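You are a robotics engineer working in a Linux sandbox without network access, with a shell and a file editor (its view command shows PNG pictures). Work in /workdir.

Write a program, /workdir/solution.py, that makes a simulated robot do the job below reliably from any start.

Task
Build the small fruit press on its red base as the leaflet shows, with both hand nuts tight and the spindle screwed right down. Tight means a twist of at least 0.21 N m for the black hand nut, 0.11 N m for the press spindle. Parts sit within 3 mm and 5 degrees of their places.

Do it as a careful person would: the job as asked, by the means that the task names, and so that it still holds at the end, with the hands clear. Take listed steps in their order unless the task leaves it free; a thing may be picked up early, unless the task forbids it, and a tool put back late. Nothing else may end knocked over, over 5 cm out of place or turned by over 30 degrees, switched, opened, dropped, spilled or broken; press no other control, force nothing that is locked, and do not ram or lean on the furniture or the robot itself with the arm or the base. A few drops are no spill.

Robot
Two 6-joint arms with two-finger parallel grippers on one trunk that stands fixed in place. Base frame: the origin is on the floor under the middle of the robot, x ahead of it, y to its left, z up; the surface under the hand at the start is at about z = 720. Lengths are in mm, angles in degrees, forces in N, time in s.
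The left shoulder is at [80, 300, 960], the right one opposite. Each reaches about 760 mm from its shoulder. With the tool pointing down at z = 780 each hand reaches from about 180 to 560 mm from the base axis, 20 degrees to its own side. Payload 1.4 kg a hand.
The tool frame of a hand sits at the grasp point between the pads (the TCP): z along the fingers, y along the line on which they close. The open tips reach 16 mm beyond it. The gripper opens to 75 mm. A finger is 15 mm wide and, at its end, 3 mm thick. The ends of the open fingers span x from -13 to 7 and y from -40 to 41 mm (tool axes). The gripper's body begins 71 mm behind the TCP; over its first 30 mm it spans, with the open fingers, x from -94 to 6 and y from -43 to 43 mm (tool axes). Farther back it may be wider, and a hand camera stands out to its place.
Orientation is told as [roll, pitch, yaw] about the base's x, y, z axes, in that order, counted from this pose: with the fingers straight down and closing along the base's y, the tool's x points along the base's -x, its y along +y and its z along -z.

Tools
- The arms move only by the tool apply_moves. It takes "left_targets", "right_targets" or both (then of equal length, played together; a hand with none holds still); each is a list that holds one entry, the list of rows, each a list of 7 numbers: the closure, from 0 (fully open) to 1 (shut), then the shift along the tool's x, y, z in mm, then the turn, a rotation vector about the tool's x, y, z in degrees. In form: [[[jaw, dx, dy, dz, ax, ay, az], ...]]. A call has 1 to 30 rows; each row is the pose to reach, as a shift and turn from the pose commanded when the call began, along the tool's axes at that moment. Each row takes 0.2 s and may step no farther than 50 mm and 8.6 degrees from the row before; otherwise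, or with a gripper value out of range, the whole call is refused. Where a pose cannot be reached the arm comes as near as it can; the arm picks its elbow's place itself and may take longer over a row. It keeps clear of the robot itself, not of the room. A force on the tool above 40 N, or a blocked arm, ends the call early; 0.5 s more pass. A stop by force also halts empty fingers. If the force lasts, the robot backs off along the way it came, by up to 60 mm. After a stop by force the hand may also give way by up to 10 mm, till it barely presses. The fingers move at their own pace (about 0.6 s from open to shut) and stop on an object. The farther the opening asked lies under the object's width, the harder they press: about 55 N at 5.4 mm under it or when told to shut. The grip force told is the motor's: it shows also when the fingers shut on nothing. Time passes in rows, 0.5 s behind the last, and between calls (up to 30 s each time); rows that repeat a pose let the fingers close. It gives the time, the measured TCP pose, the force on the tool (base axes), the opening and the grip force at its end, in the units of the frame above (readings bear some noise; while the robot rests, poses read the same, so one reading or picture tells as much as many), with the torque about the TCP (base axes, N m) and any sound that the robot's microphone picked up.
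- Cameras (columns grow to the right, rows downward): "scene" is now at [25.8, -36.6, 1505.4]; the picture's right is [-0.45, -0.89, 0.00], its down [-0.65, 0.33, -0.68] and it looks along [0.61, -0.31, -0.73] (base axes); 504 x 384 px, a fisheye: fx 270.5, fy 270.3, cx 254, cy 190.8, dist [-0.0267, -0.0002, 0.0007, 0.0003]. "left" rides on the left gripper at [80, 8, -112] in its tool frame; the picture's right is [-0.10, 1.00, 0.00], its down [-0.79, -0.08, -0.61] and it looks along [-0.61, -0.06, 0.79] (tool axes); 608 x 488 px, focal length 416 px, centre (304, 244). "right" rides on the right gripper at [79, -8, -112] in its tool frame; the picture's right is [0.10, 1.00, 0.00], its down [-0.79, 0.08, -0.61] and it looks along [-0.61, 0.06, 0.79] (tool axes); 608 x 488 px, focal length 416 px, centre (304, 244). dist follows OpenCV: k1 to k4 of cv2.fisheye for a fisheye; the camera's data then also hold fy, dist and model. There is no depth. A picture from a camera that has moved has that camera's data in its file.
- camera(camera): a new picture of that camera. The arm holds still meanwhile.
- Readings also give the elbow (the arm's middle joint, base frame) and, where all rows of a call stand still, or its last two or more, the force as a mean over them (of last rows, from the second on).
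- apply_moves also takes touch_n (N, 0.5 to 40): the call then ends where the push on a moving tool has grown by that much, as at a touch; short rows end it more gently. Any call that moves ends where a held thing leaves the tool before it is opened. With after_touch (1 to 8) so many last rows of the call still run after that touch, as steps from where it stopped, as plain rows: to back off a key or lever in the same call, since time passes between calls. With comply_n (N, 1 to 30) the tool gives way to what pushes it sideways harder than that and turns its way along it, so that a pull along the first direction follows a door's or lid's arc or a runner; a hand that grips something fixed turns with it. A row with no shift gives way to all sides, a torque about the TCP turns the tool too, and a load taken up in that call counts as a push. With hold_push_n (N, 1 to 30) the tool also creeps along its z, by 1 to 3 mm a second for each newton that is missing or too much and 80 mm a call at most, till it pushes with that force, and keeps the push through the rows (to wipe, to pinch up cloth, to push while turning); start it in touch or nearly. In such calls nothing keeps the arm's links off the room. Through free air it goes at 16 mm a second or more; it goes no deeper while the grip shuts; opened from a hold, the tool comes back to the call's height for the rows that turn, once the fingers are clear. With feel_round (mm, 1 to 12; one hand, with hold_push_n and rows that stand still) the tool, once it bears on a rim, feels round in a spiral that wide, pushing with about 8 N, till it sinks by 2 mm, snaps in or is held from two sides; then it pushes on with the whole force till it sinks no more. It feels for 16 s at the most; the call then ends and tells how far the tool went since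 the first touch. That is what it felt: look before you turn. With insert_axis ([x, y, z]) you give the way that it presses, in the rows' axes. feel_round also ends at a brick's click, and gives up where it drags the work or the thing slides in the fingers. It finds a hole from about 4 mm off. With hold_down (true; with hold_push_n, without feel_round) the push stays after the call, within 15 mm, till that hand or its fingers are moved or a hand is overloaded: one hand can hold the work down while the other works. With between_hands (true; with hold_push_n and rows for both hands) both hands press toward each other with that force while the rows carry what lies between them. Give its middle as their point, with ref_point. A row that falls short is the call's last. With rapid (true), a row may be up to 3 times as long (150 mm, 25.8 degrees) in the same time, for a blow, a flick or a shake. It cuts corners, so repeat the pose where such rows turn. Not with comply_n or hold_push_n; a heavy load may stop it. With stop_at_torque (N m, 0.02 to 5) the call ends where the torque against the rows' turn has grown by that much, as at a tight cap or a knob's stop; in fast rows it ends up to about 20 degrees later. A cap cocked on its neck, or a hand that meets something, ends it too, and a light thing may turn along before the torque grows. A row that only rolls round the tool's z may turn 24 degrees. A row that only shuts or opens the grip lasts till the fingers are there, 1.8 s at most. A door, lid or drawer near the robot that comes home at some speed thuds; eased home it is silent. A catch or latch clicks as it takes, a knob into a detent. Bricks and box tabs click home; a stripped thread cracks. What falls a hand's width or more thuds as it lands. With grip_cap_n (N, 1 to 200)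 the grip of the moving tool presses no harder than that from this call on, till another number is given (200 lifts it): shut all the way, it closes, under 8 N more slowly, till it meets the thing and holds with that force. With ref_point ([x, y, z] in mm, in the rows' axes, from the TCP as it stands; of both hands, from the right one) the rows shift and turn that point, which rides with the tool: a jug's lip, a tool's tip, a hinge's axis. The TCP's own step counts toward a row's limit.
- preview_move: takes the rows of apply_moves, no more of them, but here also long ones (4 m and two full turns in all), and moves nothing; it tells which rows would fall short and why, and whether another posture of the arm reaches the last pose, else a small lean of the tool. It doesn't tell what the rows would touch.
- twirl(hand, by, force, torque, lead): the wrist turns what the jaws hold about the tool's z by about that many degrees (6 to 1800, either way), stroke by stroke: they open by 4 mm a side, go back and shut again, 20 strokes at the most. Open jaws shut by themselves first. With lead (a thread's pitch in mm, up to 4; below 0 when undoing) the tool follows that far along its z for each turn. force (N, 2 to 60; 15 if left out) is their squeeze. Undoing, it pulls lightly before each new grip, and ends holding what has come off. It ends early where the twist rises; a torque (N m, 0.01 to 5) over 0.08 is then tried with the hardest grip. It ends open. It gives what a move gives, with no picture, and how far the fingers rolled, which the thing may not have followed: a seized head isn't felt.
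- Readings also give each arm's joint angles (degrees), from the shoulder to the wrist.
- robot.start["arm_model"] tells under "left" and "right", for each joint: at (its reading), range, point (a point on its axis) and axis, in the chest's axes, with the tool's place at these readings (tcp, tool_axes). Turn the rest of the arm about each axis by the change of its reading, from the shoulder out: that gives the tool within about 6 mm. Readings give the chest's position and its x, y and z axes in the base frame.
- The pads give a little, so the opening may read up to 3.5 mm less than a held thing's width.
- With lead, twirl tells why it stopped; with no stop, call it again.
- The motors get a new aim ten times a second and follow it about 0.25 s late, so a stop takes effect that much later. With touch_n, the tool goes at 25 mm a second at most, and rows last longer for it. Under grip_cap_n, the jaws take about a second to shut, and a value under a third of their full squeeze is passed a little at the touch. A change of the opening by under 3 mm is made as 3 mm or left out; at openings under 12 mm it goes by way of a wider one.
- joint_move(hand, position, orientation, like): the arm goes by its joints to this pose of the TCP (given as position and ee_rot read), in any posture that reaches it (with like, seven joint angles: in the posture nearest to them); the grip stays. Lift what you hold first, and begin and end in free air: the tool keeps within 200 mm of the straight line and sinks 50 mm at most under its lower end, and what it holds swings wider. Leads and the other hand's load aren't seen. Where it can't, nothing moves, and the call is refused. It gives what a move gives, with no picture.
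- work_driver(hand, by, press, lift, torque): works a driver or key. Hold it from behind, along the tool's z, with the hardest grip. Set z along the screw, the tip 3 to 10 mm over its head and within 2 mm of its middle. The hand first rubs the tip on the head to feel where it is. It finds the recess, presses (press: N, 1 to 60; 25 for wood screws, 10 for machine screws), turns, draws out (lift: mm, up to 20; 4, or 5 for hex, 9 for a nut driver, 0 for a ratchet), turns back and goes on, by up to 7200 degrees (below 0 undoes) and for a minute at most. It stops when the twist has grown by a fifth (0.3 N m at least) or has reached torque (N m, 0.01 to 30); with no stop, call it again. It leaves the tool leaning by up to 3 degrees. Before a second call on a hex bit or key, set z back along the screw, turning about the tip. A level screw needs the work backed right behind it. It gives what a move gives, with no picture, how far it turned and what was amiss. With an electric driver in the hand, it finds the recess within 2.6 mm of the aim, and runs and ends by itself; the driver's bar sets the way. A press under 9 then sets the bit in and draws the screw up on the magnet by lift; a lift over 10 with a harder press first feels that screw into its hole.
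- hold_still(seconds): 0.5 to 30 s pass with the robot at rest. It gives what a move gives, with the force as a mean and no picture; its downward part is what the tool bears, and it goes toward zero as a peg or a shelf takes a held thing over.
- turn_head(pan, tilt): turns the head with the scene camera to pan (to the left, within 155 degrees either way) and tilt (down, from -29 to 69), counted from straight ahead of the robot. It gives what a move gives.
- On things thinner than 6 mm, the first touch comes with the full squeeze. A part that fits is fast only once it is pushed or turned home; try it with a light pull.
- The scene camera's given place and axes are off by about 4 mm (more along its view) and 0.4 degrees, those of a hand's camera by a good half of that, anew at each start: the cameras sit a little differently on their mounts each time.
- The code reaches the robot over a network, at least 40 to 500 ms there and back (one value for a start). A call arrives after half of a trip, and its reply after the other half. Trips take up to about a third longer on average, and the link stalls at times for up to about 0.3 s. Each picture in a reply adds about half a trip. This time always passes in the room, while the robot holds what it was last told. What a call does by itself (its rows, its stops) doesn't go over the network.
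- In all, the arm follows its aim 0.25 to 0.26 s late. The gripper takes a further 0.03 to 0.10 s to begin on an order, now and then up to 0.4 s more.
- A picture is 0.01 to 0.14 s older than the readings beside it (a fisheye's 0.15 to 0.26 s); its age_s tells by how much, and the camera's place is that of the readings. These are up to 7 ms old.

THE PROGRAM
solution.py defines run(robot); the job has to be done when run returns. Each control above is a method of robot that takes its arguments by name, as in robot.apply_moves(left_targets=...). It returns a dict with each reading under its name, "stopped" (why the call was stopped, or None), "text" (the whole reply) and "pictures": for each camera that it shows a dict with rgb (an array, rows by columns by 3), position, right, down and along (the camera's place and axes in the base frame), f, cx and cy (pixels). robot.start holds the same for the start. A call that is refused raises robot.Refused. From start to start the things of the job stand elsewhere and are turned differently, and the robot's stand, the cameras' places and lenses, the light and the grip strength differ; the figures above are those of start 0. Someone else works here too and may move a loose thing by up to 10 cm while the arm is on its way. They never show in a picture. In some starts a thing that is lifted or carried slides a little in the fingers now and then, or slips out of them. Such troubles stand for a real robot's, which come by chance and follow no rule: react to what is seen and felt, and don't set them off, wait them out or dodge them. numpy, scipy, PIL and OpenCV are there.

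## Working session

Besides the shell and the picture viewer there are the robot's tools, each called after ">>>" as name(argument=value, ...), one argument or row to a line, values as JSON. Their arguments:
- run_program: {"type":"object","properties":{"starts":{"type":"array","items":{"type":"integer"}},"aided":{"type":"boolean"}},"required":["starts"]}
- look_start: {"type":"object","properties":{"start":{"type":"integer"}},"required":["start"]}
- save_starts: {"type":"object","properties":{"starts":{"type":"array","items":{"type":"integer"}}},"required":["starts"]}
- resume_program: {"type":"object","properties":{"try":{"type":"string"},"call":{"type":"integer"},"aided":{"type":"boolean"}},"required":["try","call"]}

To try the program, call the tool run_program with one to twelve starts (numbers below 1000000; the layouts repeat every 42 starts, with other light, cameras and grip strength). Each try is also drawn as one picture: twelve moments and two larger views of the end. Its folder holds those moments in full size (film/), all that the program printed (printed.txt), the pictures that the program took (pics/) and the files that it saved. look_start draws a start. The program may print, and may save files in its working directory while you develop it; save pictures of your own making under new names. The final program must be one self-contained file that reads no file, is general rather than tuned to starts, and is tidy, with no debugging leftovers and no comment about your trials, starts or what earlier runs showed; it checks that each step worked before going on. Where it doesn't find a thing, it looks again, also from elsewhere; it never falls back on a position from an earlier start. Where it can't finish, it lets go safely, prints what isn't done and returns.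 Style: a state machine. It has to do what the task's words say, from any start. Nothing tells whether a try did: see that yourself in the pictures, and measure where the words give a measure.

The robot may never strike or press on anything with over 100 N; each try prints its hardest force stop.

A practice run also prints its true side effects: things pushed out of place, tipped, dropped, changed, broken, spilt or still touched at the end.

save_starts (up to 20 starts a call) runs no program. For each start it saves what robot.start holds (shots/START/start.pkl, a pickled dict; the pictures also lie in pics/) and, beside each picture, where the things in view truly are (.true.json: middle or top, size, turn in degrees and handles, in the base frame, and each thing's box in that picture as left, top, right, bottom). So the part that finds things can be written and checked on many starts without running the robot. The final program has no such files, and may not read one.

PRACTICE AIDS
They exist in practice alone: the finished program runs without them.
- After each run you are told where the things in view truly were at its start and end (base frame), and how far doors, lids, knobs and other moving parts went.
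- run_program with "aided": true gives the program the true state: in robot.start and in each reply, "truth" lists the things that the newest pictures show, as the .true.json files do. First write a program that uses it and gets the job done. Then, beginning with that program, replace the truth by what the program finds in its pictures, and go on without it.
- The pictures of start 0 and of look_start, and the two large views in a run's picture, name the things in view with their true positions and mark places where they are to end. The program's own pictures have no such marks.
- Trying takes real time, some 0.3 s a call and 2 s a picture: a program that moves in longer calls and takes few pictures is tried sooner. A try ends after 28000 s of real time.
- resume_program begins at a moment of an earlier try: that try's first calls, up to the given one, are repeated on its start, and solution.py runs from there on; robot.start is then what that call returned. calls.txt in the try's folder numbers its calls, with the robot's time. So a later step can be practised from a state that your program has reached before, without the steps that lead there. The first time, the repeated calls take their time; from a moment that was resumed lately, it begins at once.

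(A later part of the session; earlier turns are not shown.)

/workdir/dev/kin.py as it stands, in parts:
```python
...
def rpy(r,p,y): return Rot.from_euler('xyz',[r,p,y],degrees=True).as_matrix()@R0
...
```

View /workdir/dev/m.png

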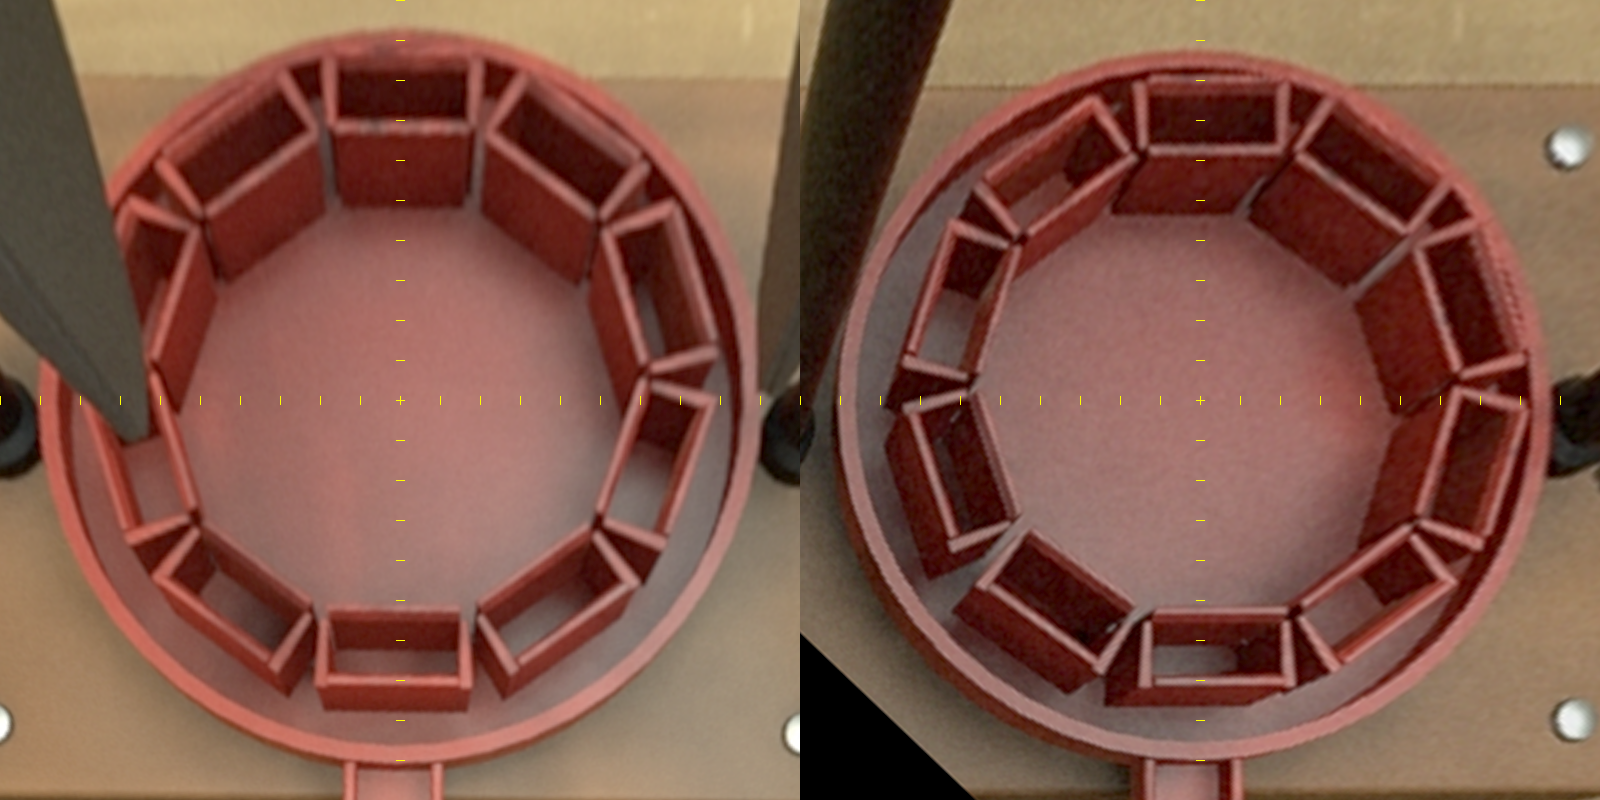

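View /workdir/dev/m2.png

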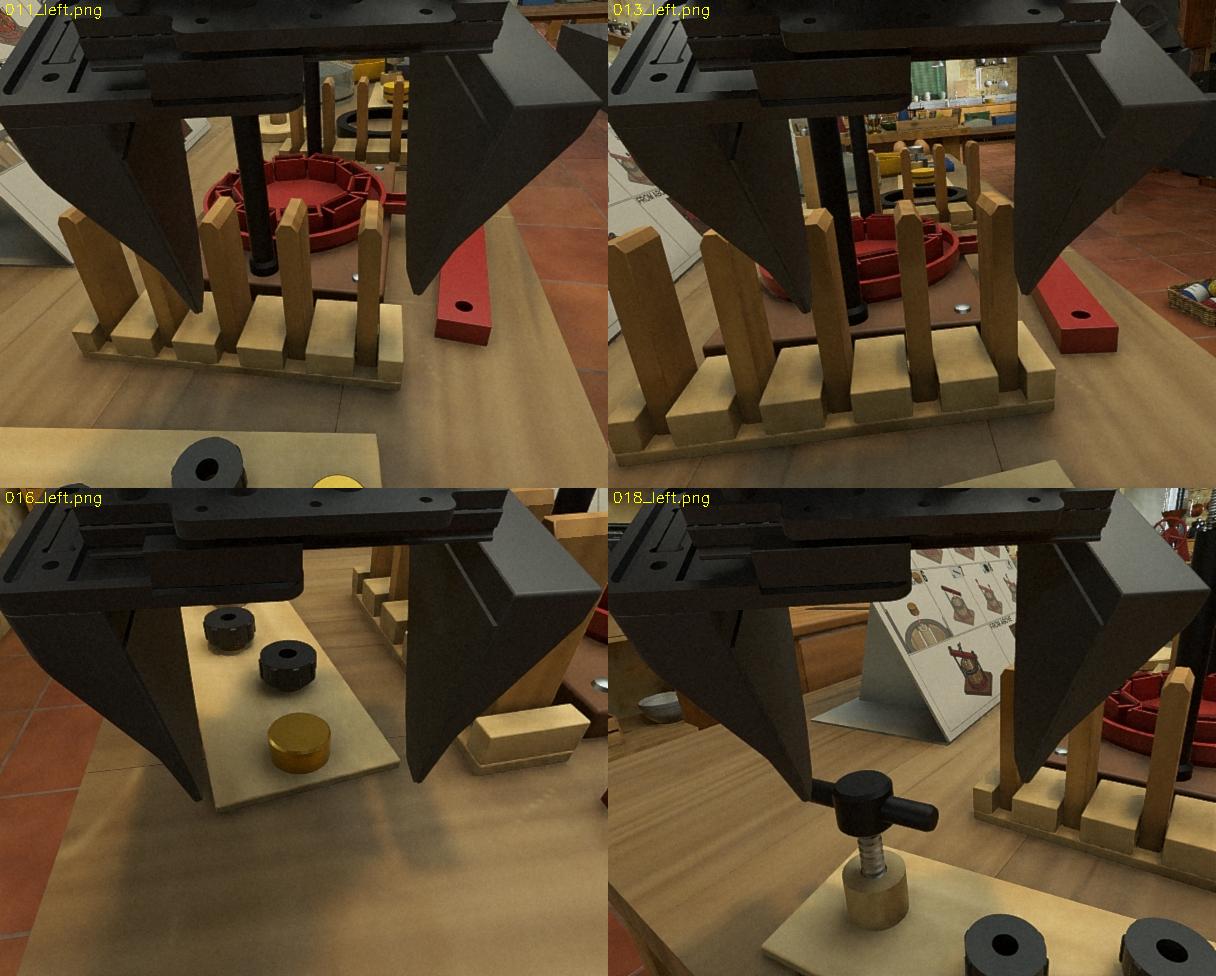

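```bash
cd /workdir; python3 - <<'E'
import pickle,cv2,numpy as np
L=pickle.load(open('runs/007_start1/log.pkl','rb'))
print(L[4].keys(),L[4]['text'])
im=lambda i,c:np.ascontiguousarray((255*(L[i]['pictures'][c]['rgb'][::-1,::-1,::-1]/255.)**0.7).astype('u1'))
a=[im(i,'left') for i in (4,5,6,8,46,50)]
cv2.imwrite('dev/m.png',np.vstack([np.hstack(a[:3]),np.hstack(a[3:])]))
s=[cv2.resize(L[i]['pictures']['scene']['rgb'][40:240,90:370,::-1],None,fx=2.5,fy=2.5,interpolation=cv2.INTER_CUBIC) for i in (47,51)]
cv2.imwrite('dev/m2.png',np.hstack(s))
E
```

```text
dict_keys(['stopped', 'text', 'taken', 'truth', 'pictures']) taken
```

View /workdir/dev/m.png

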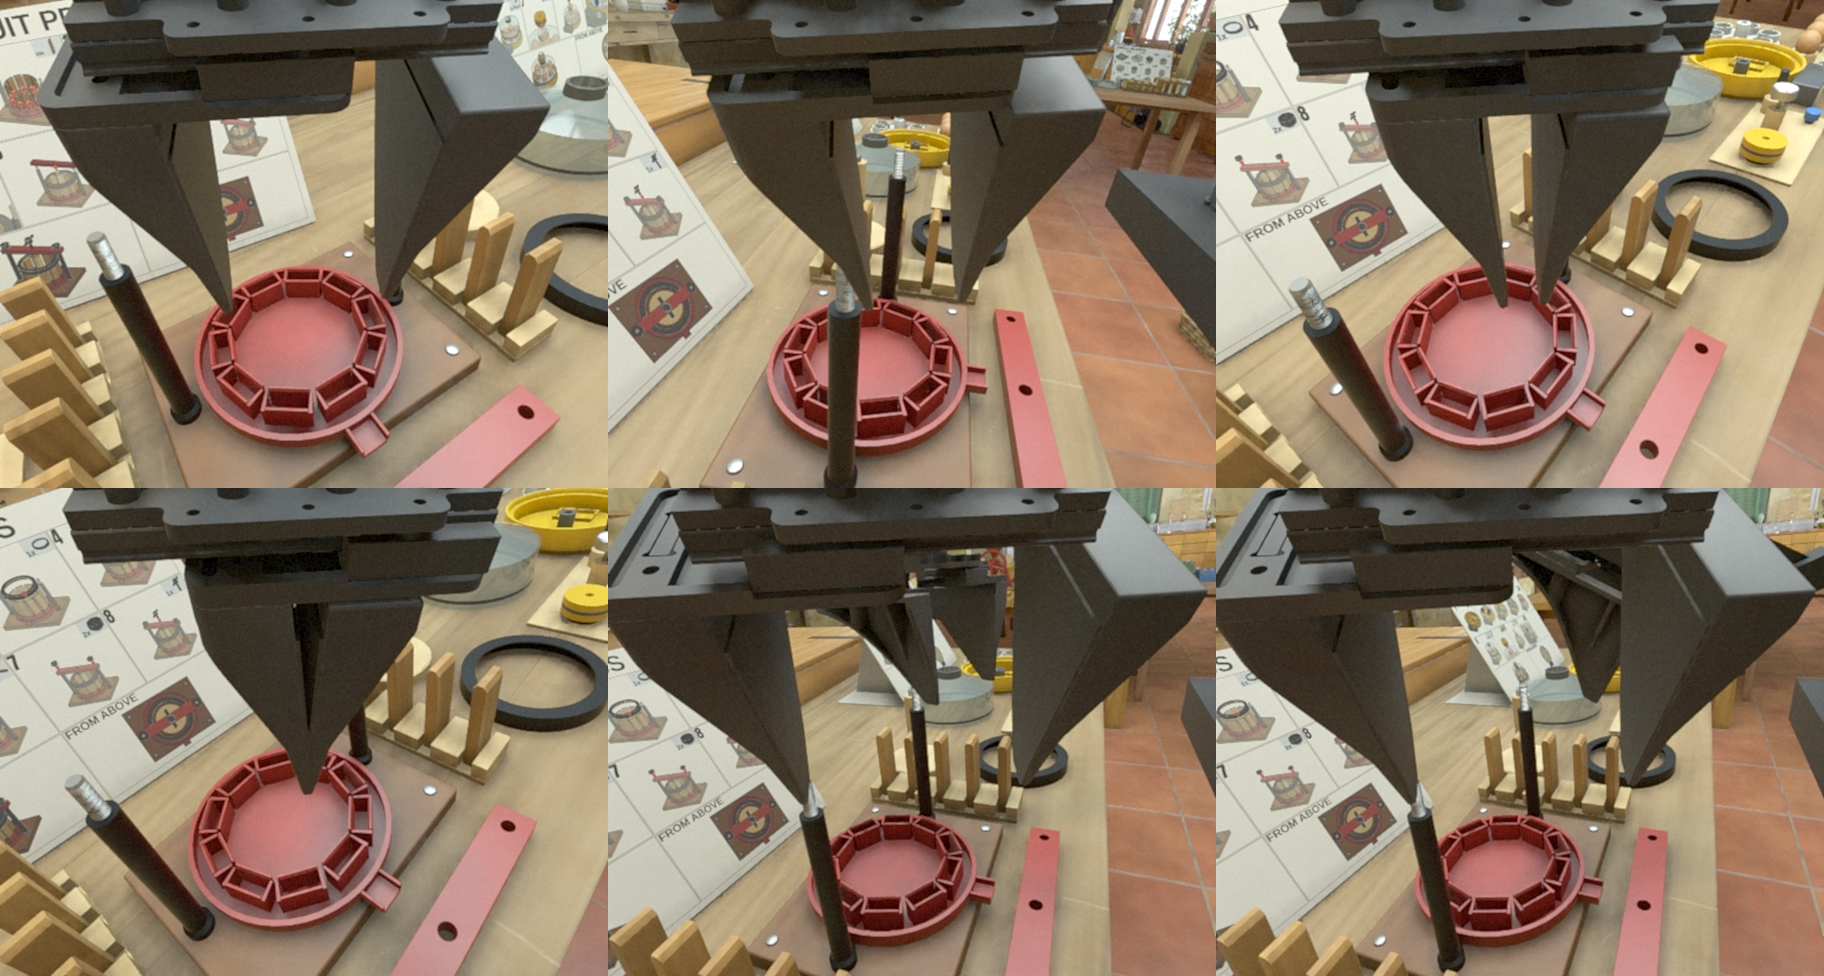

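View /workdir/dev/m2.png

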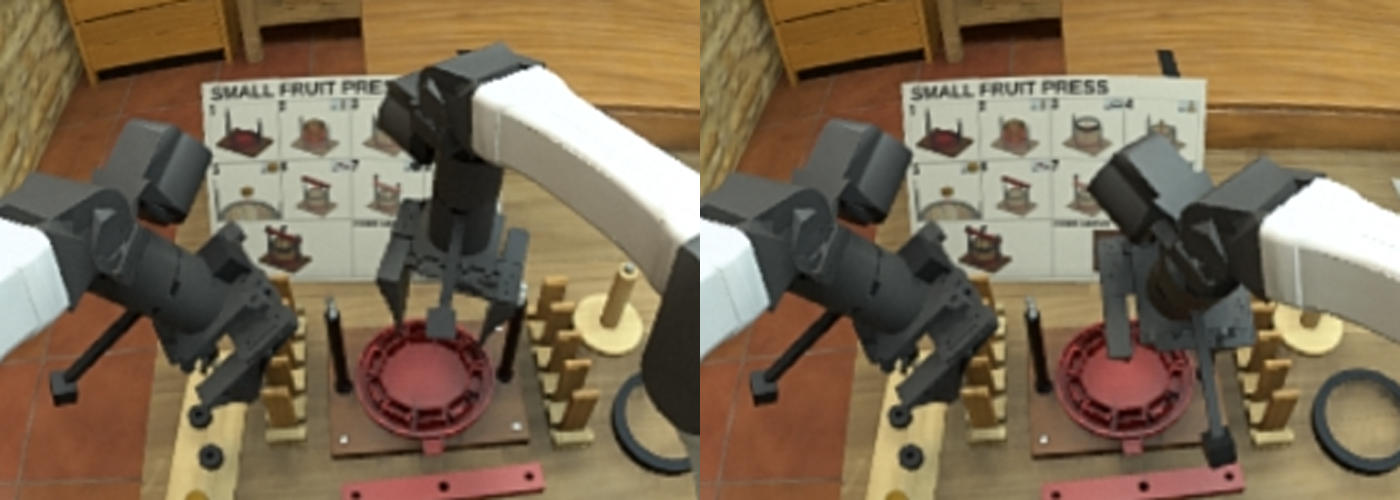

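```bash
cd /workdir/dev; cat > fing.py <<'E'
import pickle,numpy as np,cv2
from kin import *
L=pickle.load(open('../runs/007_start1/log.pkl','rb'))
s=L[0]
for side in ('left','right'):
    c=s['pictures'][side]; R=rpy(*s[side+'_ee_rot']); p=np.array(s[side+'_position'])
    print(side,R.T@(c['position']-p),np.round(R.T@np.array([c['right'],c['down'],c['along']]).T,4).T.tolist())
im=lambda i,c:np.ascontiguousarray((255*(L[i]['pictures'][c]['rgb'][::-1,::-1,::-1]/255.)**0.5).astype('u1'))
a=np.hstack([im(2,'left')[:330],im(8,'left')[:330,150:470]])
a=cv2.resize(a,None,fx=2,fy=2,interpolation=cv2.INTER_CUBIC)
cv2.imwrite('m.png',a)
E
python3 fing.py
```

```text
left [  79.25639753    7.73203187 -111.99954971] [[-0.0989, 0.9951, 0.0006], [-0.7867, -0.0778, -0.6125], [-0.6094, -0.061, 0.7905]]
right [  80.91453754   -7.67067819 -112.34170335] [[0.0961, 0.9954, 0.0008], [-0.7873, 0.0765, -0.6117], [-0.6089, 0.0581, 0.7911]]
```

View /workdir/dev/m.png

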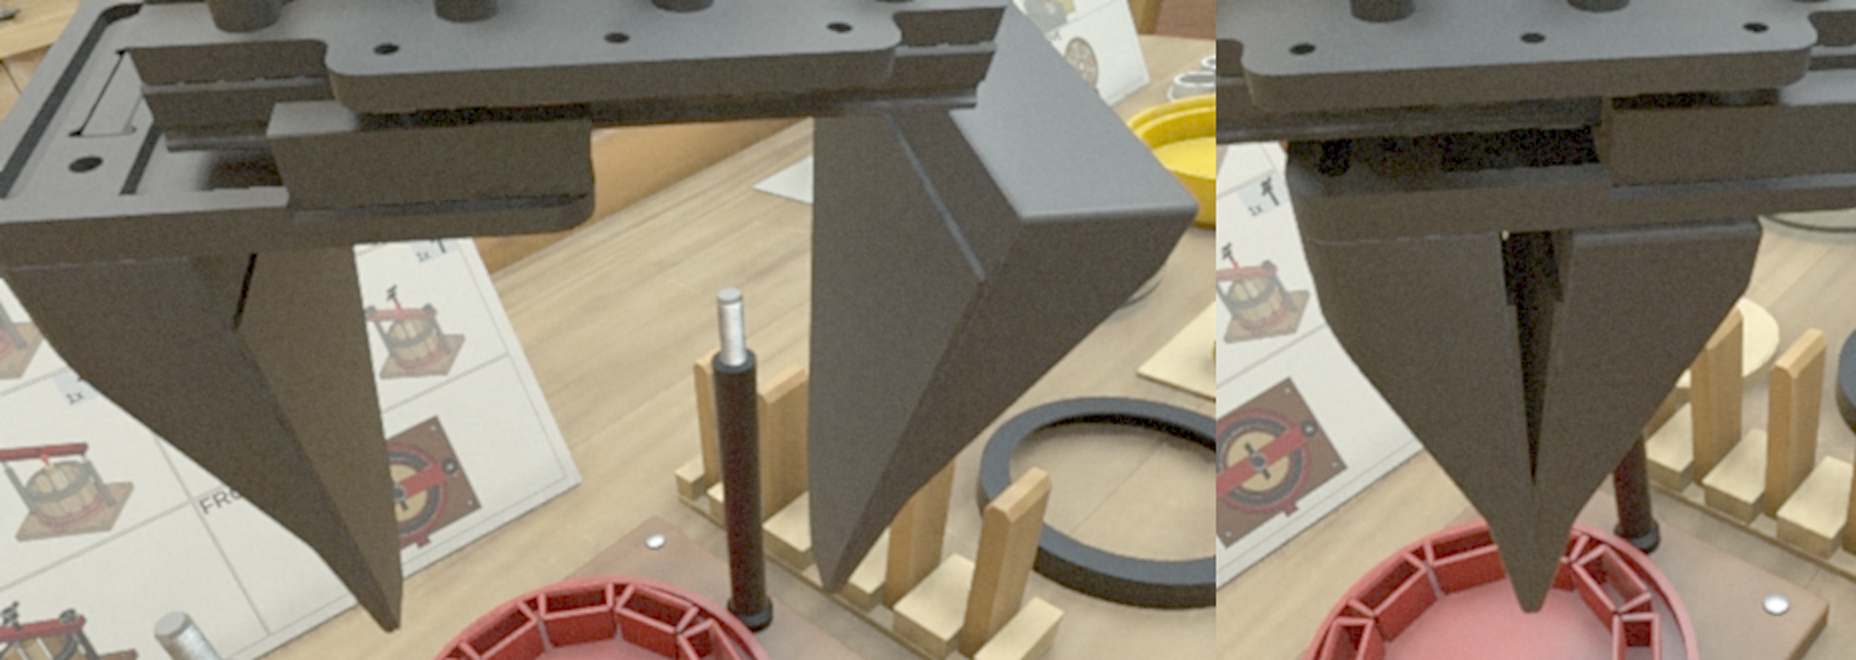

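```bash
cd /workdir/dev; cat > fing2.py <<'E'
import pickle,numpy as np,cv2
from kin import *
M={'left':[],'right':[]}; crops=[]
for i in range(40):
  s=pickle.load(open(f'../shots/{i}/start.pkl','rb'))
  for side in M:
    c=s['pictures'][side]; R=rpy(*s[side+'_ee_rot']); p=np.array(s[side+'_position'])
    M[side].append(np.r_[R.T@(c['position']-p),Rot.from_matrix(R.T@np.array([c['right'],c['down'],c['along']]).T).as_euler('xyz',degrees=True)])
  if i<16: crops.append(cv2.resize(s['pictures']['left']['rgb'][::-1,::-1,::-1][280:320,185:215],None,fx=4,fy=4,interpolation=cv2.INTER_NEAREST))
for side in M: print(side,np.round(np.mean(M[side],0),2),np.round(np.std(M[side],0),2))
a=np.vstack([np.hstack(crops[:8]),np.hstack(crops[8:])]); a[128::160]=(0,255,255); a[:,60::120]=(0,255,255)
cv2.imwrite('m.png',a)
print(np.round(M['left'][:8],2))
E
python3 fing2.py
```

```text
left [  79.55    7.78 -112.36  -37.75   -0.     95.61] [0.44 0.32 0.16 0.05 0.06 0.06]
right [  79.49   -7.76 -112.52  -37.75   -0.     84.42] [0.88 0.77 0.16 0.06 0.06 0.05]
[[ 7.9970e+01  7.7500e+00 -1.1271e+02 -3.7730e+01 -8.0000e-02  9.5550e+01]
 [ 7.9260e+01  7.7300e+00 -1.1200e+02 -3.7770e+01 -3.0000e-02  9.5670e+01]
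 [ 7.9470e+01  8.3000e+00 -1.1242e+02 -3.7730e+01  4.0000e-02  9.5660e+01]
 [ 8.0210e+01  7.8900e+00 -1.1243e+02 -3.7790e+01 -4.0000e-02  9.5560e+01]
 [ 7.9790e+01  7.5700e+00 -1.1208e+02 -3.7780e+01 -1.1000e-01  9.5640e+01]
 [ 7.9350e+01  7.4400e+00 -1.1241e+02 -3.7760e+01 -3.0000e-02  9.5580e+01]
 [ 7.8930e+01  7.7100e+00 -1.1236e+02 -3.7740e+01 -5.0000e-02  9.5710e+01]
 [ 7.9160e+01  7.4000e+00 -1.1232e+02 -3.7650e+01 -0.0000e+00  9.5540e+01]]
```

View /workdir/dev/m.png

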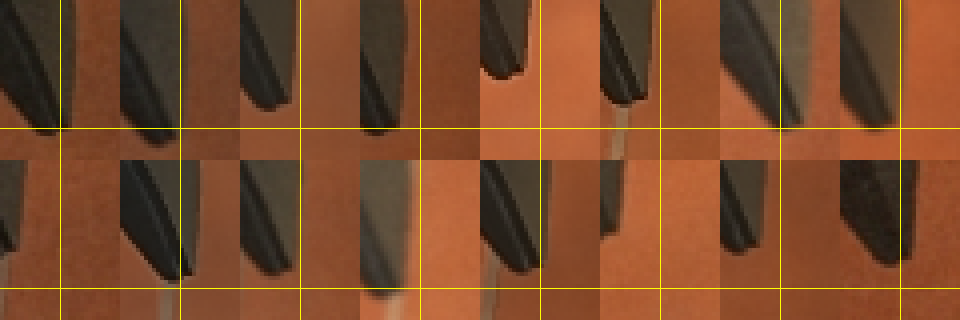

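```bash
cd /workdir/dev
cat > fing3.py <<'E'
import numpy as np
from scipy.spatial.transform import Rotation as Rot
C=np.array([79.5,7.77,-112.4]); R=Rot.from_euler('xyz',[-37.75,0,95.6],degrees=True).as_matrix()
ray=lambda u,v:R@np.array([(607-u-303.5)/415.7,(487-v-243.5)/415.7,1])
def tri(o,s,sg):
    a,b=ray(*o),ray(*s); t=np.linalg.lstsq(np.c_[a,-b],[0,sg*37.5,0],rcond=None)[0]; return np.round(C+b*t[1],1),np.round(np.linalg.norm(a*t[0]-b*t[1]-[0,sg*37.5,0]),2)
for n,o,s,sg in [('tip',(194,315.5),(304,305.5),1),('kl',(158.5,276),(287,261),1),('kh',(40,189),(208.5,167.5),1),('pad',(118,165),(296,152.5),1),
 ('tip',(419,295),(312,305.5),-1),('kl',(454,249.5),(326,260),-1),('ro',(598.5,104),(422,114),-1),('ri',(511,109),(328,118),-1),('pad',(492,140),(323,150),-1)]: print(n,sg,*tri(o,s,sg))
for n,p,y in [('Atip',(200,313),37.5),('Ab0',(200.5,287.5),37.5),('Ab1',(177.5,122.5),38.5),('Af',(165,245),37.5),('Btip',(411,293),-37.5),('Bb0',(406,272),-37.5),('Bb1',(407.5,60),-38.5),('Bf',(448,212),-37.5)]:
    a=ray(*p); print(n,np.round(C+a*(y-C[1])/a[1],1))
for n,p,z in [('plate',(295,108),-62),('plate2',(160,122),-62),('rail',(300,63),-75),('rail2',(488,52),-75),('rail3',(85,75),-75)]:
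    a=ray(*p); print(n,np.round(C+a*(z-C[2])/a[2],1))
E
python3 fing3.py
```

```text
tip 1 [ 9.1  0.7 13.9] 0.16
kl 1 [  8.3   5.7 -12.1] 1.37
kh 1 [  6.5  22.2 -48.5] 2.27
pad 1 [  9.5   2.5 -53.7] 0.22
tip -1 [ 9.8 -2.  13.2] 0.42
kl -1 [ 11.6  -5.3 -15.8] 0.07
ro -1 [ 10.  -23.1 -61.9] 0.11
ri -1 [ 10.4  -3.9 -62.6] 0.37
pad -1 [  9.7  -3.3 -54.1] 0.18
Atip [ 5.2 37.5 19.7]
Ab0 [-4.4 37.5 18. ]
Ab1 [-42.   38.5 -26.6]
Af [  9.7  37.5 -25.8]
Btip [  7.4 -37.5  14.6]
Bb0 [ -0.7 -37.5  13.3]
Bb1 [-46.3 -38.5 -42.1]
Bf [  9.6 -37.5 -30.5]
plate [  5.5   2.3 -62. ]
plate2 [  7.6  29.3 -62. ]
rail [ 11.7   1.7 -75. ]
rail2 [ 11.2 -31.7 -75. ]
rail3 [ 12.   37.6 -75. ]
```

```bash
mkdir -p /workdir/src; cd /workdir/src; cat > a_geom.py <<'E'
import itertools

import cv2
import numpy as np
from scipy.spatial import ConvexHull
from scipy.spatial.transform import Rotation

# ---------------------------------------------------------------- rigid motions (mm, degrees)

X, Y, Z = np.eye(3)
DOWNWARD = np.diag([-1.0, 1.0, -1.0])


def unit(v):
    return v / np.maximum(np.linalg.norm(v, axis=-1, keepdims=True), 1e-12)


def rot(vector):
    return cv2.Rodrigues(np.radians(np.asarray(vector, float)))[0]


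def rotvec(matrix):
    return Rotation.from_matrix(matrix[:3, :3]).as_rotvec(degrees=True)


def pose(position=(0, 0, 0), rotation=None):
    frame = np.eye(4)
    frame[:3, 3] = position
    if rotation is not None:
        frame[:3, :3] = rotation
    return frame


def upright(x, y, z, yaw=0.0):
    return pose((x, y, z), rot(Z * yaw))


def twist(vector):
    """The motion given by a shift and a rotation vector."""
    return pose(vector[:3], rot(vector[3:6]))


def untwist(frame):
    return np.r_[frame[:3, 3], rotvec(frame)]


def inv(frame):
    return pose(-frame[:3, :3].T @ frame[:3, 3], frame[:3, :3].T)


def carry(frame, points):
    return np.asarray(points, float) @ frame[:3, :3].T + frame[:3, 3]


def shifted(frame, vector):
    return pose(frame[:3, 3] + vector, frame[:3, :3])


def turned(frame, vector, point):
    """The frame after a turn about a point of the frame it is given in."""
    return pose(point, rot(vector)) @ pose(-np.asarray(point, float)) @ frame


def yaw_of(frame):
    return np.degrees(np.arctan2(frame[1, 0], frame[0, 0]))


def lean_of(frame):
    return np.degrees(np.arccos(np.clip(frame[2, 2], -1, 1)))


def wrap(angle, period=360.0):
    return (angle + period / 2) % period - period / 2


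def compass(angles):
    angles = np.radians(angles)
    return np.stack([np.cos(angles), np.sin(angles), np.zeros_like(angles)], -1)


E
cat > b_shape.py <<'E'
# ---------------------------------------------------------------- shapes

ANY = np.zeros(3)
LIGHTER = unit(np.ones(3))
DARKER = -LIGHTER
REDDER = unit(np.array([0.5, -1.0, -0.3]))


class Shape:
    """Edge samples to be found in pictures, and convex solids that hide things and may be hit.

    Each sample has a tangent, a direction towards its own face, and the tint by which that face
    differs from what lies across the edge. A sample with a radius lies on a rod's outline.
    """

    def __init__(self):
        self.points, self.tangents, self.sides, self.tints = (np.zeros((0, 3)) for _ in range(4))
        self.radii = np.zeros(0)
        self.solids = []

    def add(self, points, tangents, sides, tint, radius=0.0):
        for name, value in zip(("points", "tangents", "sides", "tints"), (points, tangents, sides, tint)):
            setattr(self, name, np.vstack([getattr(self, name), np.broadcast_to(value, points.shape)]))
        self.radii = np.r_[self.radii, np.full(len(points), radius)]

    def line(self, a, b, side, tint, count, radius=0.0):
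        a, b = np.asarray(a, float), np.asarray(b, float)
        share = (np.arange(count)[:, None] + 0.75) / (count + 0.5)
        self.add(a + share * (b - a), unit(b - a), side, tint, radius)

    def rectangle(self, frame, half_x, half_y, tint, counts, inside=True):
        """The four edges of a rectangle; counts are the samples along x and along y."""
        for sign in (1, -1):
            way = -sign if inside else sign
            ends = carry(frame, [(-half_x, sign * half_y, 0), (half_x, sign * half_y, 0)])
            self.line(*ends, way * frame[:3, 1], tint, counts[0])
            ends = carry(frame, [(sign * half_x, -half_y, 0), (sign * half_x, half_y, 0)])
            self.line(*ends, way * frame[:3, 0], tint, counts[1])

    def circle(self, centre, radius, tint, count, inside=True):
        out = compass((np.arange(count) + 0.5) * 360 / count)
        self.add(np.asarray(centre, float) + radius * out, np.cross(Z, out), -out if inside else out, tint)

    def outline(self, a, b, radius, tint, count):
        for sign in (1, -1):
            self.line(a, b, ANY, tint, count, sign * radius)

    def hull(self, corners):
        corners = np.asarray(corners, float)
        planes = np.unique(np.round(ConvexHull(corners).equations, 4), axis=0)
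        middle = corners.mean(0)
        self.solids.append((planes, middle, np.linalg.norm(corners - middle, axis=1).max()))

    def box(self, frame, half_x, half_y, low, high):
        self.hull(carry(frame, list(itertools.product((-half_x, half_x), (-half_y, half_y), (low, high)))))

    def drum(self, x, y, radius, low, high):
        ring = radius * compass(np.arange(0, 360, 22.5)) + (x, y, 0)
        self.hull(np.vstack([ring + low * Z, ring + high * Z]))

    def tube(self, inner, outer, low, high):
        for angle in range(0, 360, 15):
            ends = compass(np.array([angle, angle + 15.0]))
            self.hull([r * e + z * Z for r in (inner * 1.009, outer) for e in ends for z in (low, high)])

    def hides(self, points, eye, margin=-0.25):
        """Which points this shape hides from the eye (both in the shape's frame)."""
        hidden = np.zeros(len(points), bool)
        rays = eye - points
        ways = unit(rays)
        for planes, middle, radius in self.solids:
            near = np.linalg.norm(np.cross(ways, middle - eye), axis=1) < radius + max(margin, 0)
            near = np.flatnonzero(near & ~hidden)
            if len(near):
                height = points[near] @ planes[:, :3].T + planes[:, 3] - margin
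                rate = rays[near] @ planes[:, :3].T
                cut = -height / np.where(np.abs(rate) < 1e-9, 1e-9, rate)
                enter = np.where(rate <= -1e-9, cut, 0).max(1)
                leave = np.where(rate > -1e-9, cut, 1).min(1)
                hidden[near[np.maximum(enter, 0) < np.minimum(leave, 1)]] = True
        return hidden

    def distance(self, points, beyond=40.0):
        """A lower bound of each point's distance from the shape, negative inside it."""
        least = np.full(len(points), beyond)
        for planes, middle, radius in self.solids:
            near = np.flatnonzero(((points - middle) ** 2).sum(1) < (radius + beyond) ** 2)
            if len(near):
                least[near] = np.minimum(least[near], (points[near] @ planes[:, :3].T + planes[:, 3]).max(1))
        return least

    def seen_from(self, eye):
        """The samples and their sides, with the rods' outlines as they lie for this eye."""
        points, sides = self.points.copy(), self.sides.copy()
        rods = self.radii != 0
        axis, radius = self.tangents[rods], self.radii[rods, None]
        toward = eye - points[rods]
        toward -= axis * (toward * axis).sum(1, keepdims=True)
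        share = np.minimum(np.abs(radius) / np.linalg.norm(toward, axis=1, keepdims=True), 0.99)
        out = np.sign(radius) * np.cross(axis, unit(toward)) * np.sqrt(1 - share ** 2) + unit(toward) * share
        points[rods] += np.abs(radius) * out
        sides[rods] = -out
        return points, sides


E
cat > d_view.py <<'E'
# ---------------------------------------------------------------- finding shapes in pictures

EDGE_STRENGTH = 0.035
BINS = 16


class View:
    """One picture with its lens."""

    def __init__(self, picture):
        self.rgb = cv2.GaussianBlur(np.asarray(picture["rgb"], np.float32), (0, 0), 0.6)
        self.height, self.width = self.rgb.shape[:2]
        self.focal = np.array([picture["f"], picture.get("fy", picture["f"])])
        self.centre = np.array([picture["cx"], picture["cy"]]) - 0.5
        self.bend = picture["dist"] if picture.get("model") == "fisheye" else None
        axes = np.array([picture[key] for key in ("right", "down", "along")], float).T
        self.told = pose(picture["position"], Rotation.from_matrix(axes).as_matrix())
        self.floor = 0.2 * float(self.rgb.mean())
        self.maps = {}

    def project(self, points):
        flat = points[..., :2] / np.maximum(points[..., 2:], 1.0)
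        if self.bend is not None:
            r = np.maximum(np.linalg.norm(flat, axis=-1, keepdims=True), 1e-9)
            angle = np.arctan(r)
            flat = flat / r * angle * (1 + sum(k * angle ** (2 * i + 2) for i, k in enumerate(self.bend)))
        return flat * self.focal + self.centre

    def within(self, pixels, border=3):
        return ((pixels > border) & (pixels < (self.width - 1 - border, self.height - 1 - border))).all(-1)

    def colours(self, pixels):
        pixels = np.asarray(pixels, np.float32)
        grid = pixels.reshape(len(pixels), -1, 2)
        found = cv2.remap(self.rgb, grid, None, cv2.INTER_LINEAR, borderMode=cv2.BORDER_REPLICATE)
        return found.reshape(pixels.shape[:-1] + (3,))

    def edge_map(self, tint, sector):
        """How much each pixel looks like an edge of this tint whose normal lies in this sector."""
        key = (tuple(tint), sector if tint.any() else sector % (BINS // 2))
        if "slopes" not in self.maps:
            level = cv2.GaussianBlur(self.rgb.mean(2), (0, 0), 2)[..., None] + self.floor
            self.maps["slopes"] = [cv2.Sobel(self.rgb, cv2.CV_32F, 1 - i, i) / 8 / level for i in (0, 1)]
        if key not in self.maps:
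            gx, gy = self.maps["slopes"]
            c, s = compass(sector * 360.0 / BINS)[:2].astype(np.float32)
            across, along = gx * c + gy * s, gy * c - gx * s
            if tint.any():
                across, along = across @ tint.astype(np.float32), np.abs(along @ tint.astype(np.float32))
            else:
                across, along = np.linalg.norm(across, axis=2), np.linalg.norm(along, axis=2)
            clean = np.maximum(across - 1.5 * along, 0)
            self.maps[key] = cv2.GaussianBlur(clean / (clean + 2 * EDGE_STRENGTH), (0, 0), 1.0)
        return self.maps[key]


class Trace:
    """The visible edge samples of a shape in a view.

    The shape's frame and those of the screens, (shape, frame, margin), are in the camera's frame.
    """

    def __init__(self, view, shape, frame, screens=(), border=3):
        self.view = view
        eye = inv(frame)[:3, 3]
        points, sides = shape.seen_from(eye)
        placed = carry(frame, points)
        pixels = view.project(placed)
        along = view.project(carry(frame, points + 0.5 * shape.tangents)) - pixels
        scale = 0.5 * view.focal[0] / np.linalg.norm(placed, axis=1)
        keep = (placed[:, 2] > 20) & view.within(pixels, border) & (np.linalg.norm(along, axis=1) > 0.2 * scale)
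        keep[keep] = ~shape.hides(points[keep], eye)
        for screen, where, margin in screens:
            back = inv(where)
            keep[keep] = ~screen.hides(carry(back, placed[keep]), back[:3, 3], margin)
        normals = unit(along)[:, ::-1] * (1, -1)
        own = view.project(carry(frame, points + 0.5 * sides)) - pixels
        normals *= np.where((own * normals).sum(1) < 0, -1, 1)[:, None]
        self.index = np.flatnonzero(keep)
        self.points, self.pixels, self.normals = points[keep], pixels[keep], normals[keep]
        self.tints = shape.tints[keep]

    def offsets(self, frame):
        """How far each sample moves along its normal when the shape goes to this frame."""
        return ((self.view.project(carry(frame, self.points)) - self.pixels) * self.normals).sum(1)

    def scan(self, reach):
        """Finds the edges that cross each sample's normal."""
        steps = np.arange(-np.ceil(reach) - 1.0, np.ceil(reach) + 1.01, 0.5)
        if not len(self.points):
            self.places = self.strengths = np.zeros((0, 1))
            return
        line = self.pixels[:, None] + steps[:, None] * self.normals[:, None]
        beside = (self.normals[:, ::-1] * (1, -1))[:, None]
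        profile = sum(self.view.colours(line + k * beside) for k in (-1.5, -0.5, 0.5, 1.5)) / 4
        slope = profile[:, 2:] - profile[:, :-2]
        slope[:, 1:-1] = (slope[:, :-2] + 2 * slope[:, 1:-1] + slope[:, 2:]) / 4
        signed = self.tints.any(1)[:, None]
        slope = np.where(signed, (slope * self.tints[:, None]).sum(2), np.linalg.norm(slope, axis=2))
        before, here, after = slope[:, :-2], slope[:, 1:-1], slope[:, 2:]
        peak = (here > before) & (here >= after) & (here > 0)
        self.places = steps[2:-2] + 0.25 * (before - after) / np.minimum(before - 2 * here + after, -1e-6) * peak
        self.strengths = peak * here / (profile[:, 2:-2].mean(2) + self.view.floor)

    def match(self, offsets, spread):
        """The likeliest edge for each sample, and the weight it deserves."""
        merit = self.strengths / (self.strengths + 4 * EDGE_STRENGTH)
        best = (merit * np.exp(-0.5 * ((self.places - offsets[:, None]) / spread) ** 2)).argmax(1)
        rows = np.arange(len(best))
        places, strengths = self.places[rows, best], self.strengths[rows, best]
        weights = np.clip(strengths / EDGE_STRENGTH - 0.4, 0, 1)
        return places, weights * np.maximum(1 - ((places - offsets) / (2.5 * spread)) ** 2, 0) ** 2

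    def votes(self, reach):
        """The mean edge response for every shift of the samples by up to reach pixels."""
        total = np.zeros((2 * reach + 1, 2 * reach + 1), np.float32)
        sectors = np.round(np.arctan2(self.normals[:, 1], self.normals[:, 0]) * BINS / (2 * np.pi)).astype(int)
        for (u, v), tint, sector in zip(np.round(self.pixels).astype(int), self.tints, sectors % BINS):
            left, top = max(u - reach, 0), max(v - reach, 0)
            part = self.view.edge_map(tint, sector)[top:max(v + reach + 1, 0), left:max(u + reach + 1, 0)]
            left, top = left - u + reach, top - v + reach
            total[top:top + part.shape[0], left:left + part.shape[1]] += part
        return total / max(len(self.pixels), 1)


class Fit:
    """Adjusts parameters, under a Gaussian prior about zero, till shapes lie on a view's edges.

    scene(parameters) gives the shapes' frames in the camera's frame; the shapes hide each other.
    """

    def __init__(self, view, shapes, scene, sigma, screens=(), start=None):
        self.view, self.shapes, self.scene, self.screens = view, shapes, scene, list(screens)
        self.sigma = np.asarray(sigma, float)
        self.x = np.zeros(len(self.sigma)) if start is None else np.array(start, float)
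        self.covariance = np.diag(self.sigma ** 2)
        self.found = self.expected = np.zeros(len(shapes))

    def traces(self, border=3):
        frames = self.scene(self.x)
        bodies = [(shape, frame, -0.25) for shape, frame in zip(self.shapes, frames)]
        return [Trace(self.view, shape, frame, bodies[:i] + bodies[i + 1:] + self.screens, border)
                for i, (shape, frame, _) in enumerate(bodies)]

    def slopes(self, measure):
        here = measure(self.x)
        return here, np.array([(measure(self.x + 0.01 * e) - here) / 0.01 for e in np.eye(len(self.x))]).T

    def step(self, slopes, misses, weights):
        normal = slopes.T @ (slopes * weights[:, None]) + np.diag(self.sigma ** -2)
        self.covariance = np.linalg.inv(normal)
        self.x = self.x + self.covariance @ (slopes.T @ (weights * misses) - self.x / self.sigma ** 2)

    def search(self, reach, starts=None, which=0):
        """Slides one shape over the picture from each start and moves it to the best place."""
        best = (-1.0, self.x, None, None)
        for start in [self.x] if starts is None else starts:
            self.x = np.array(start, float)
            trace = self.traces()[which]
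            if len(trace.points) >= 8:
                votes = trace.votes(reach)
                v, u = np.unravel_index(votes.argmax(), votes.shape)
                if votes[v, u] > best[0]:
                    best = (float(votes[v, u]), self.x, trace, np.array([u, v]) - reach)
        score, self.x, trace, shift = best
        if trace is not None:
            goal = (trace.pixels + shift).ravel()
            for _ in range(3):
                here, slopes = self.slopes(
                    lambda x: self.view.project(carry(self.scene(x)[which], trace.points)).ravel())
                self.step(slopes, goal - here, np.full(len(goal), 10.0 / len(goal)))
        return score

    def refine(self, spreads=(3.0, 1.5, 0.8, 0.6)):
        for spread in spreads:
            traces = self.traces()
            for trace in traces:
                trace.scan(2.5 * spread + 1)

            def measure(x):
                return np.concatenate([t.offsets(frame) for t, frame in zip(traces, self.scene(x))])

            for _ in range(4):
                pairs = [t.match(t.offsets(frame), spread) for t, frame in zip(traces, self.scene(self.x))]
                places, weights = (np.concatenate(column) for column in zip(*pairs))
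                here, slopes = self.slopes(measure)
                self.step(slopes, places - here, weights / (2 * spread) ** 2)
        self.found = np.array([(weights > 0.3).sum() for _, weights in pairs])
        self.expected = np.array([len(weights) for _, weights in pairs])
        return self

    @property
    def share(self):
        """For each shape, the part of its visible samples that lie on edges."""
        return self.found / np.maximum(self.expected, 1)


E
cat > ../dev/models0.py <<'E'
import sys; sys.path.insert(0,'/workdir/dev')
exec(open('/workdir/src/a_geom.py').read()+open('/workdir/src/b_shape.py').read()+open('/workdir/src/d_view.py').read())
import pickle
MOUNT={'left':pose((79.5,7.77,-112.4),Rotation.from_euler('xyz',[-37.75,0,95.6],degrees=True).as_matrix()),'right':pose((79.5,-7.77,-112.4),Rotation.from_euler('xyz',[-37.75,0,84.4],degrees=True).as_matrix())}
BP=dict(rc=66,hw=16.2,ht=6.7,wall=2.6,zp=49,ro=88,ri=84,zr=38,px=93,py=124,zpl=18,sx=76.7,sy=109.2,sz=19.5,sr=5.5,yp=106,rp=9,zs=175,rs=5,zt=202,zf=26)
def base(d,solids=True):
    s=Shape(); g=type('o',(),d)
    for k in range(10):
        F=upright(0,0,g.zp,36*k)@pose((g.rc,0,0))
        s.rectangle(F,g.ht,g.hw,LIGHTER,(3,7),inside=False); s.rectangle(F,g.ht+g.wall,g.hw+g.wall,LIGHTER,(3,7))
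        if solids:
          for sg in (1,-1):
            s.box(F@pose((sg*(g.ht+g.wall/2),0,0)),g.wall/2,g.hw+g.wall,g.zf-g.zp,0); s.box(F@pose((0,sg*(g.hw+g.wall/2),0)),g.ht,g.wall/2,g.zf-g.zp,0)
    s.circle((0,0,g.zr),g.ro,ANY,72); s.circle((0,0,g.zr),g.ri,LIGHTER,72,inside=False)
    s.rectangle(pose((0,0,g.zpl)),g.px,g.py,ANY,(16,20))
    for a in (1,-1):
        for b in (1,-1): s.circle((a*g.sx,b*g.sy,g.sz),g.sr,LIGHTER,10)
        y=a*g.yp
        s.outline((0,y,28),(0,y,g.zs-2),g.rp,DARKER,22); s.circle((0,y,g.zs),g.rp,DARKER,12); s.outline((0,y,g.zs+3),(0,y,g.zt-2),g.rs,ANY,5); s.circle((0,y,g.zt),g.rs,ANY,8)
        if solids: s.drum(0,y,g.rp,18,g.zs); s.drum(0,y,g.rs,g.zs,g.zt)
    if solids: s.tube(g.ri,g.ro,18,g.zr); s.box(np.eye(4),g.px,g.py,0,g.zpl)
    return s
def gripper(op):
    s=Shape()
    for sg in (1,-1):
        f=lambda pts:[(x,sg*(op/2+y),z) for x,y,z in pts]
        s.hull(f([(7,0,16),(7,3,16),(-2,0,16),(-2,3,16),(7,5.5,-14),(7,0,-14),(-27,0,-14),(-27,3,-14)]))
        s.hull(f([(7,5.5,-14),(7,0,-14),(-27,0,-14),(-27,3,-14),(7,23,-48),(7,23,-64),(7,3,-64),(-70,3,-64),(-70,6,-64)]))
    s.box(pose((-42,0,0)),52,45,-100,-60)
    return s
def draw(view,traces,sc=2,crop=None):
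    im=cv2.resize((255*(view.rgb[...,::-1]/255).clip(0,1)**0.7).astype('u1'),None,fx=sc,fy=sc,interpolation=cv2.INTER_CUBIC)
    for t in traces:
        t.scan(3); pl,w=t.match(np.zeros(len(t.points)),0.7)
        for p,ww in zip(t.pixels,w): cv2.circle(im,tuple(np.round(((p+0.5)*sc-0.5)*8).astype(int)),8,(0,255,0) if ww>0.3 else (255,0,255),-1,cv2.LINE_AA,3)
    return im[::-1,::-1] if view.bend is None else im
E
cat > ../dev/t2.py <<'E'
from models0 import *
import time
B=base(BP); out={}; ims=[]
for run,b0 in (('007_start0',(476,-58,0)),('007_start1',(476,-58,0))):
    L=pickle.load(open(f'../runs/{run}/log.pkl','rb'))
    v=View(L[1]['pictures']['scene'])
    f=Fit(v,[B],lambda x:[inv(v.told)@upright(b0[0]+x[0],b0[1]+x[1],720,x[2])],[50,50,10])
    sc=f.search(30,[(0,0,a) for a in range(-12,13,4)]); f.refine((1.5,0.8,0.6)); print(run,sc,f.x,f.share); W=v.told@f.scene(f.x)[0]
    for i in range(2,46):
        side='left' if i<24 else 'right'; t0=time.time()
        v=View(L[i]['pictures'][side]); op=75*(1-[0,0,0.3,0.6,0.85,0,1][(i-2)%22%7])
        G=(gripper(op),inv(MOUNT[side]),3)
        f=Fit(v,[B],lambda x,v=v:[inv(v.told@twist(x))@W],[8,8,8,4,4,4],[G])
        sc=f.search(60,[(0,0,0,0,0,a) for a in (-6,-3,0,3,6)]); f.refine((5,3,1.5,0.8,0.6))
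        print(i,round(sc,2),np.round(f.x,1),f.found,np.round(f.share,2),round(time.time()-t0,1))
        out[run,i]=(side,op,W,f.x)
        if i in (2,30): ims.append(draw(v,f.traces())[200:])
pickle.dump(out,open('t2.pkl','wb')); cv2.imwrite('m.png',np.vstack(ims[:2]))
E
cd ../dev; python3 t2.py | awk 'NR%3==1'
```

```text
007_start0 0.33476588129997253 [-9.13155444  2.51872252  0.31371343] [0.67824968]
4 0.28 [  1.1 -10.1  -9.3  -1.2  -0.8   2.5] [328] [0.53] 0.3
7 0.28 [ 3.6 -5.3 -7.7 -0.5 -1.5  2.4] [365] [0.57] 0.3
10 0.34 [ 0.9 -4.  -4.4 -0.5 -1.7  2.1] [372] [0.6] 0.3
13 0.32 [ 6.5 -5.7 -9.4 -0.7 -1.3  2.4] [388] [0.55] 0.3
16 0.31 [ -2.1  -3.7 -14.5  -0.5  -0.7   2.8] [408] [0.57] 0.3
19 0.3 [ -0.7  -9.2 -11.4  -1.   -0.7   2.5] [319] [0.54] 0.3
22 0.36 [-1.3 -1.9 -4.1 -0.4 -1.4  2.1] [339] [0.57] 0.3
25 0.33 [-5.6 -8.  -9.9 -1.1 -1.8 -3.7] [366] [0.54] 0.3
28 0.26 [ 6.3  2.  -5.8  3.7 -0.4 -2. ] [280] [0.49] 0.3
31 0.29 [ 10.4  10.9 -10.6   4.5  -0.8  -2.4] [387] [0.57] 0.3
34 0.37 [-1.7 -6.  -3.7 -1.5 -2.3 -4.8] [357] [0.51] 0.3
37 0.28 [  9.3   4.1 -10.9   3.9  -0.9  -2.2] [293] [0.52] 0.3
40 0.28 [ 6.9 -9.4 -8.8  0.7 -2.9 -4.3] [286] [0.47] 0.3
43 0.29 [ 5.6 -3.3 -6.9  2.2 -2.3 -3.4] [322] [0.52] 0.3
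007_start1 0.33457931876182556 [ 5.23315856 -7.63779871 -0.02181971] [0.68774194]
4 0.43 [-1.8  3.3  0.4 -0.3 -1.   4.8] [318] [0.52] 0.3
7 0.4 [ 2.   5.1 -4.   0.2 -1.5  3.9] [345] [0.53] 0.3
10 0.38 [ 9.2  7.5 -1.5  0.4 -2.2  3.4] [332] [0.53] 0.3
13 0.42 [ 0.4  1.   3.6 -0.5 -1.6  4.6] [354] [0.51] 0.3
16 0.43 [-1.9  5.  -0.9 -0.  -1.2  4.8] [365] [0.51] 0.3
19 0.44 [-2.5  1.9 -0.9 -0.5 -1.1  5. ] [299] [0.51] 0.3
22 0.37 [10.8  5.4 -4.9  0.2 -2.2  3.4] [282] [0.49] 0.3
25 0.42 [-13.1   0.6  -0.2  -0.    2.9   0.2] [315] [0.52] 0.3
28 0.34 [-6.5 -2.6 -9.7 -1.8  1.6 -0.5] [385] [0.61] 0.3
31 0.35 [-7.8 -4.9 -8.6 -2.   1.6 -0.1] [421] [0.62] 0.3
34 0.42 [-6.4 -0.4 -1.2  0.9  1.8 -0.8] [355] [0.54] 0.3
37 0.33 [ -9.3  -4.3 -10.   -2.6   1.9  -0.2] [373] [0.63] 0.3
40 0.41 [-7.5 -2.2 -3.3 -1.   2.1  0.2] [348] [0.56] 0.3
43 0.4 [-8.7  1.2 -6.6 -0.8  2.   0.2] [376] [0.58] 0.3
```

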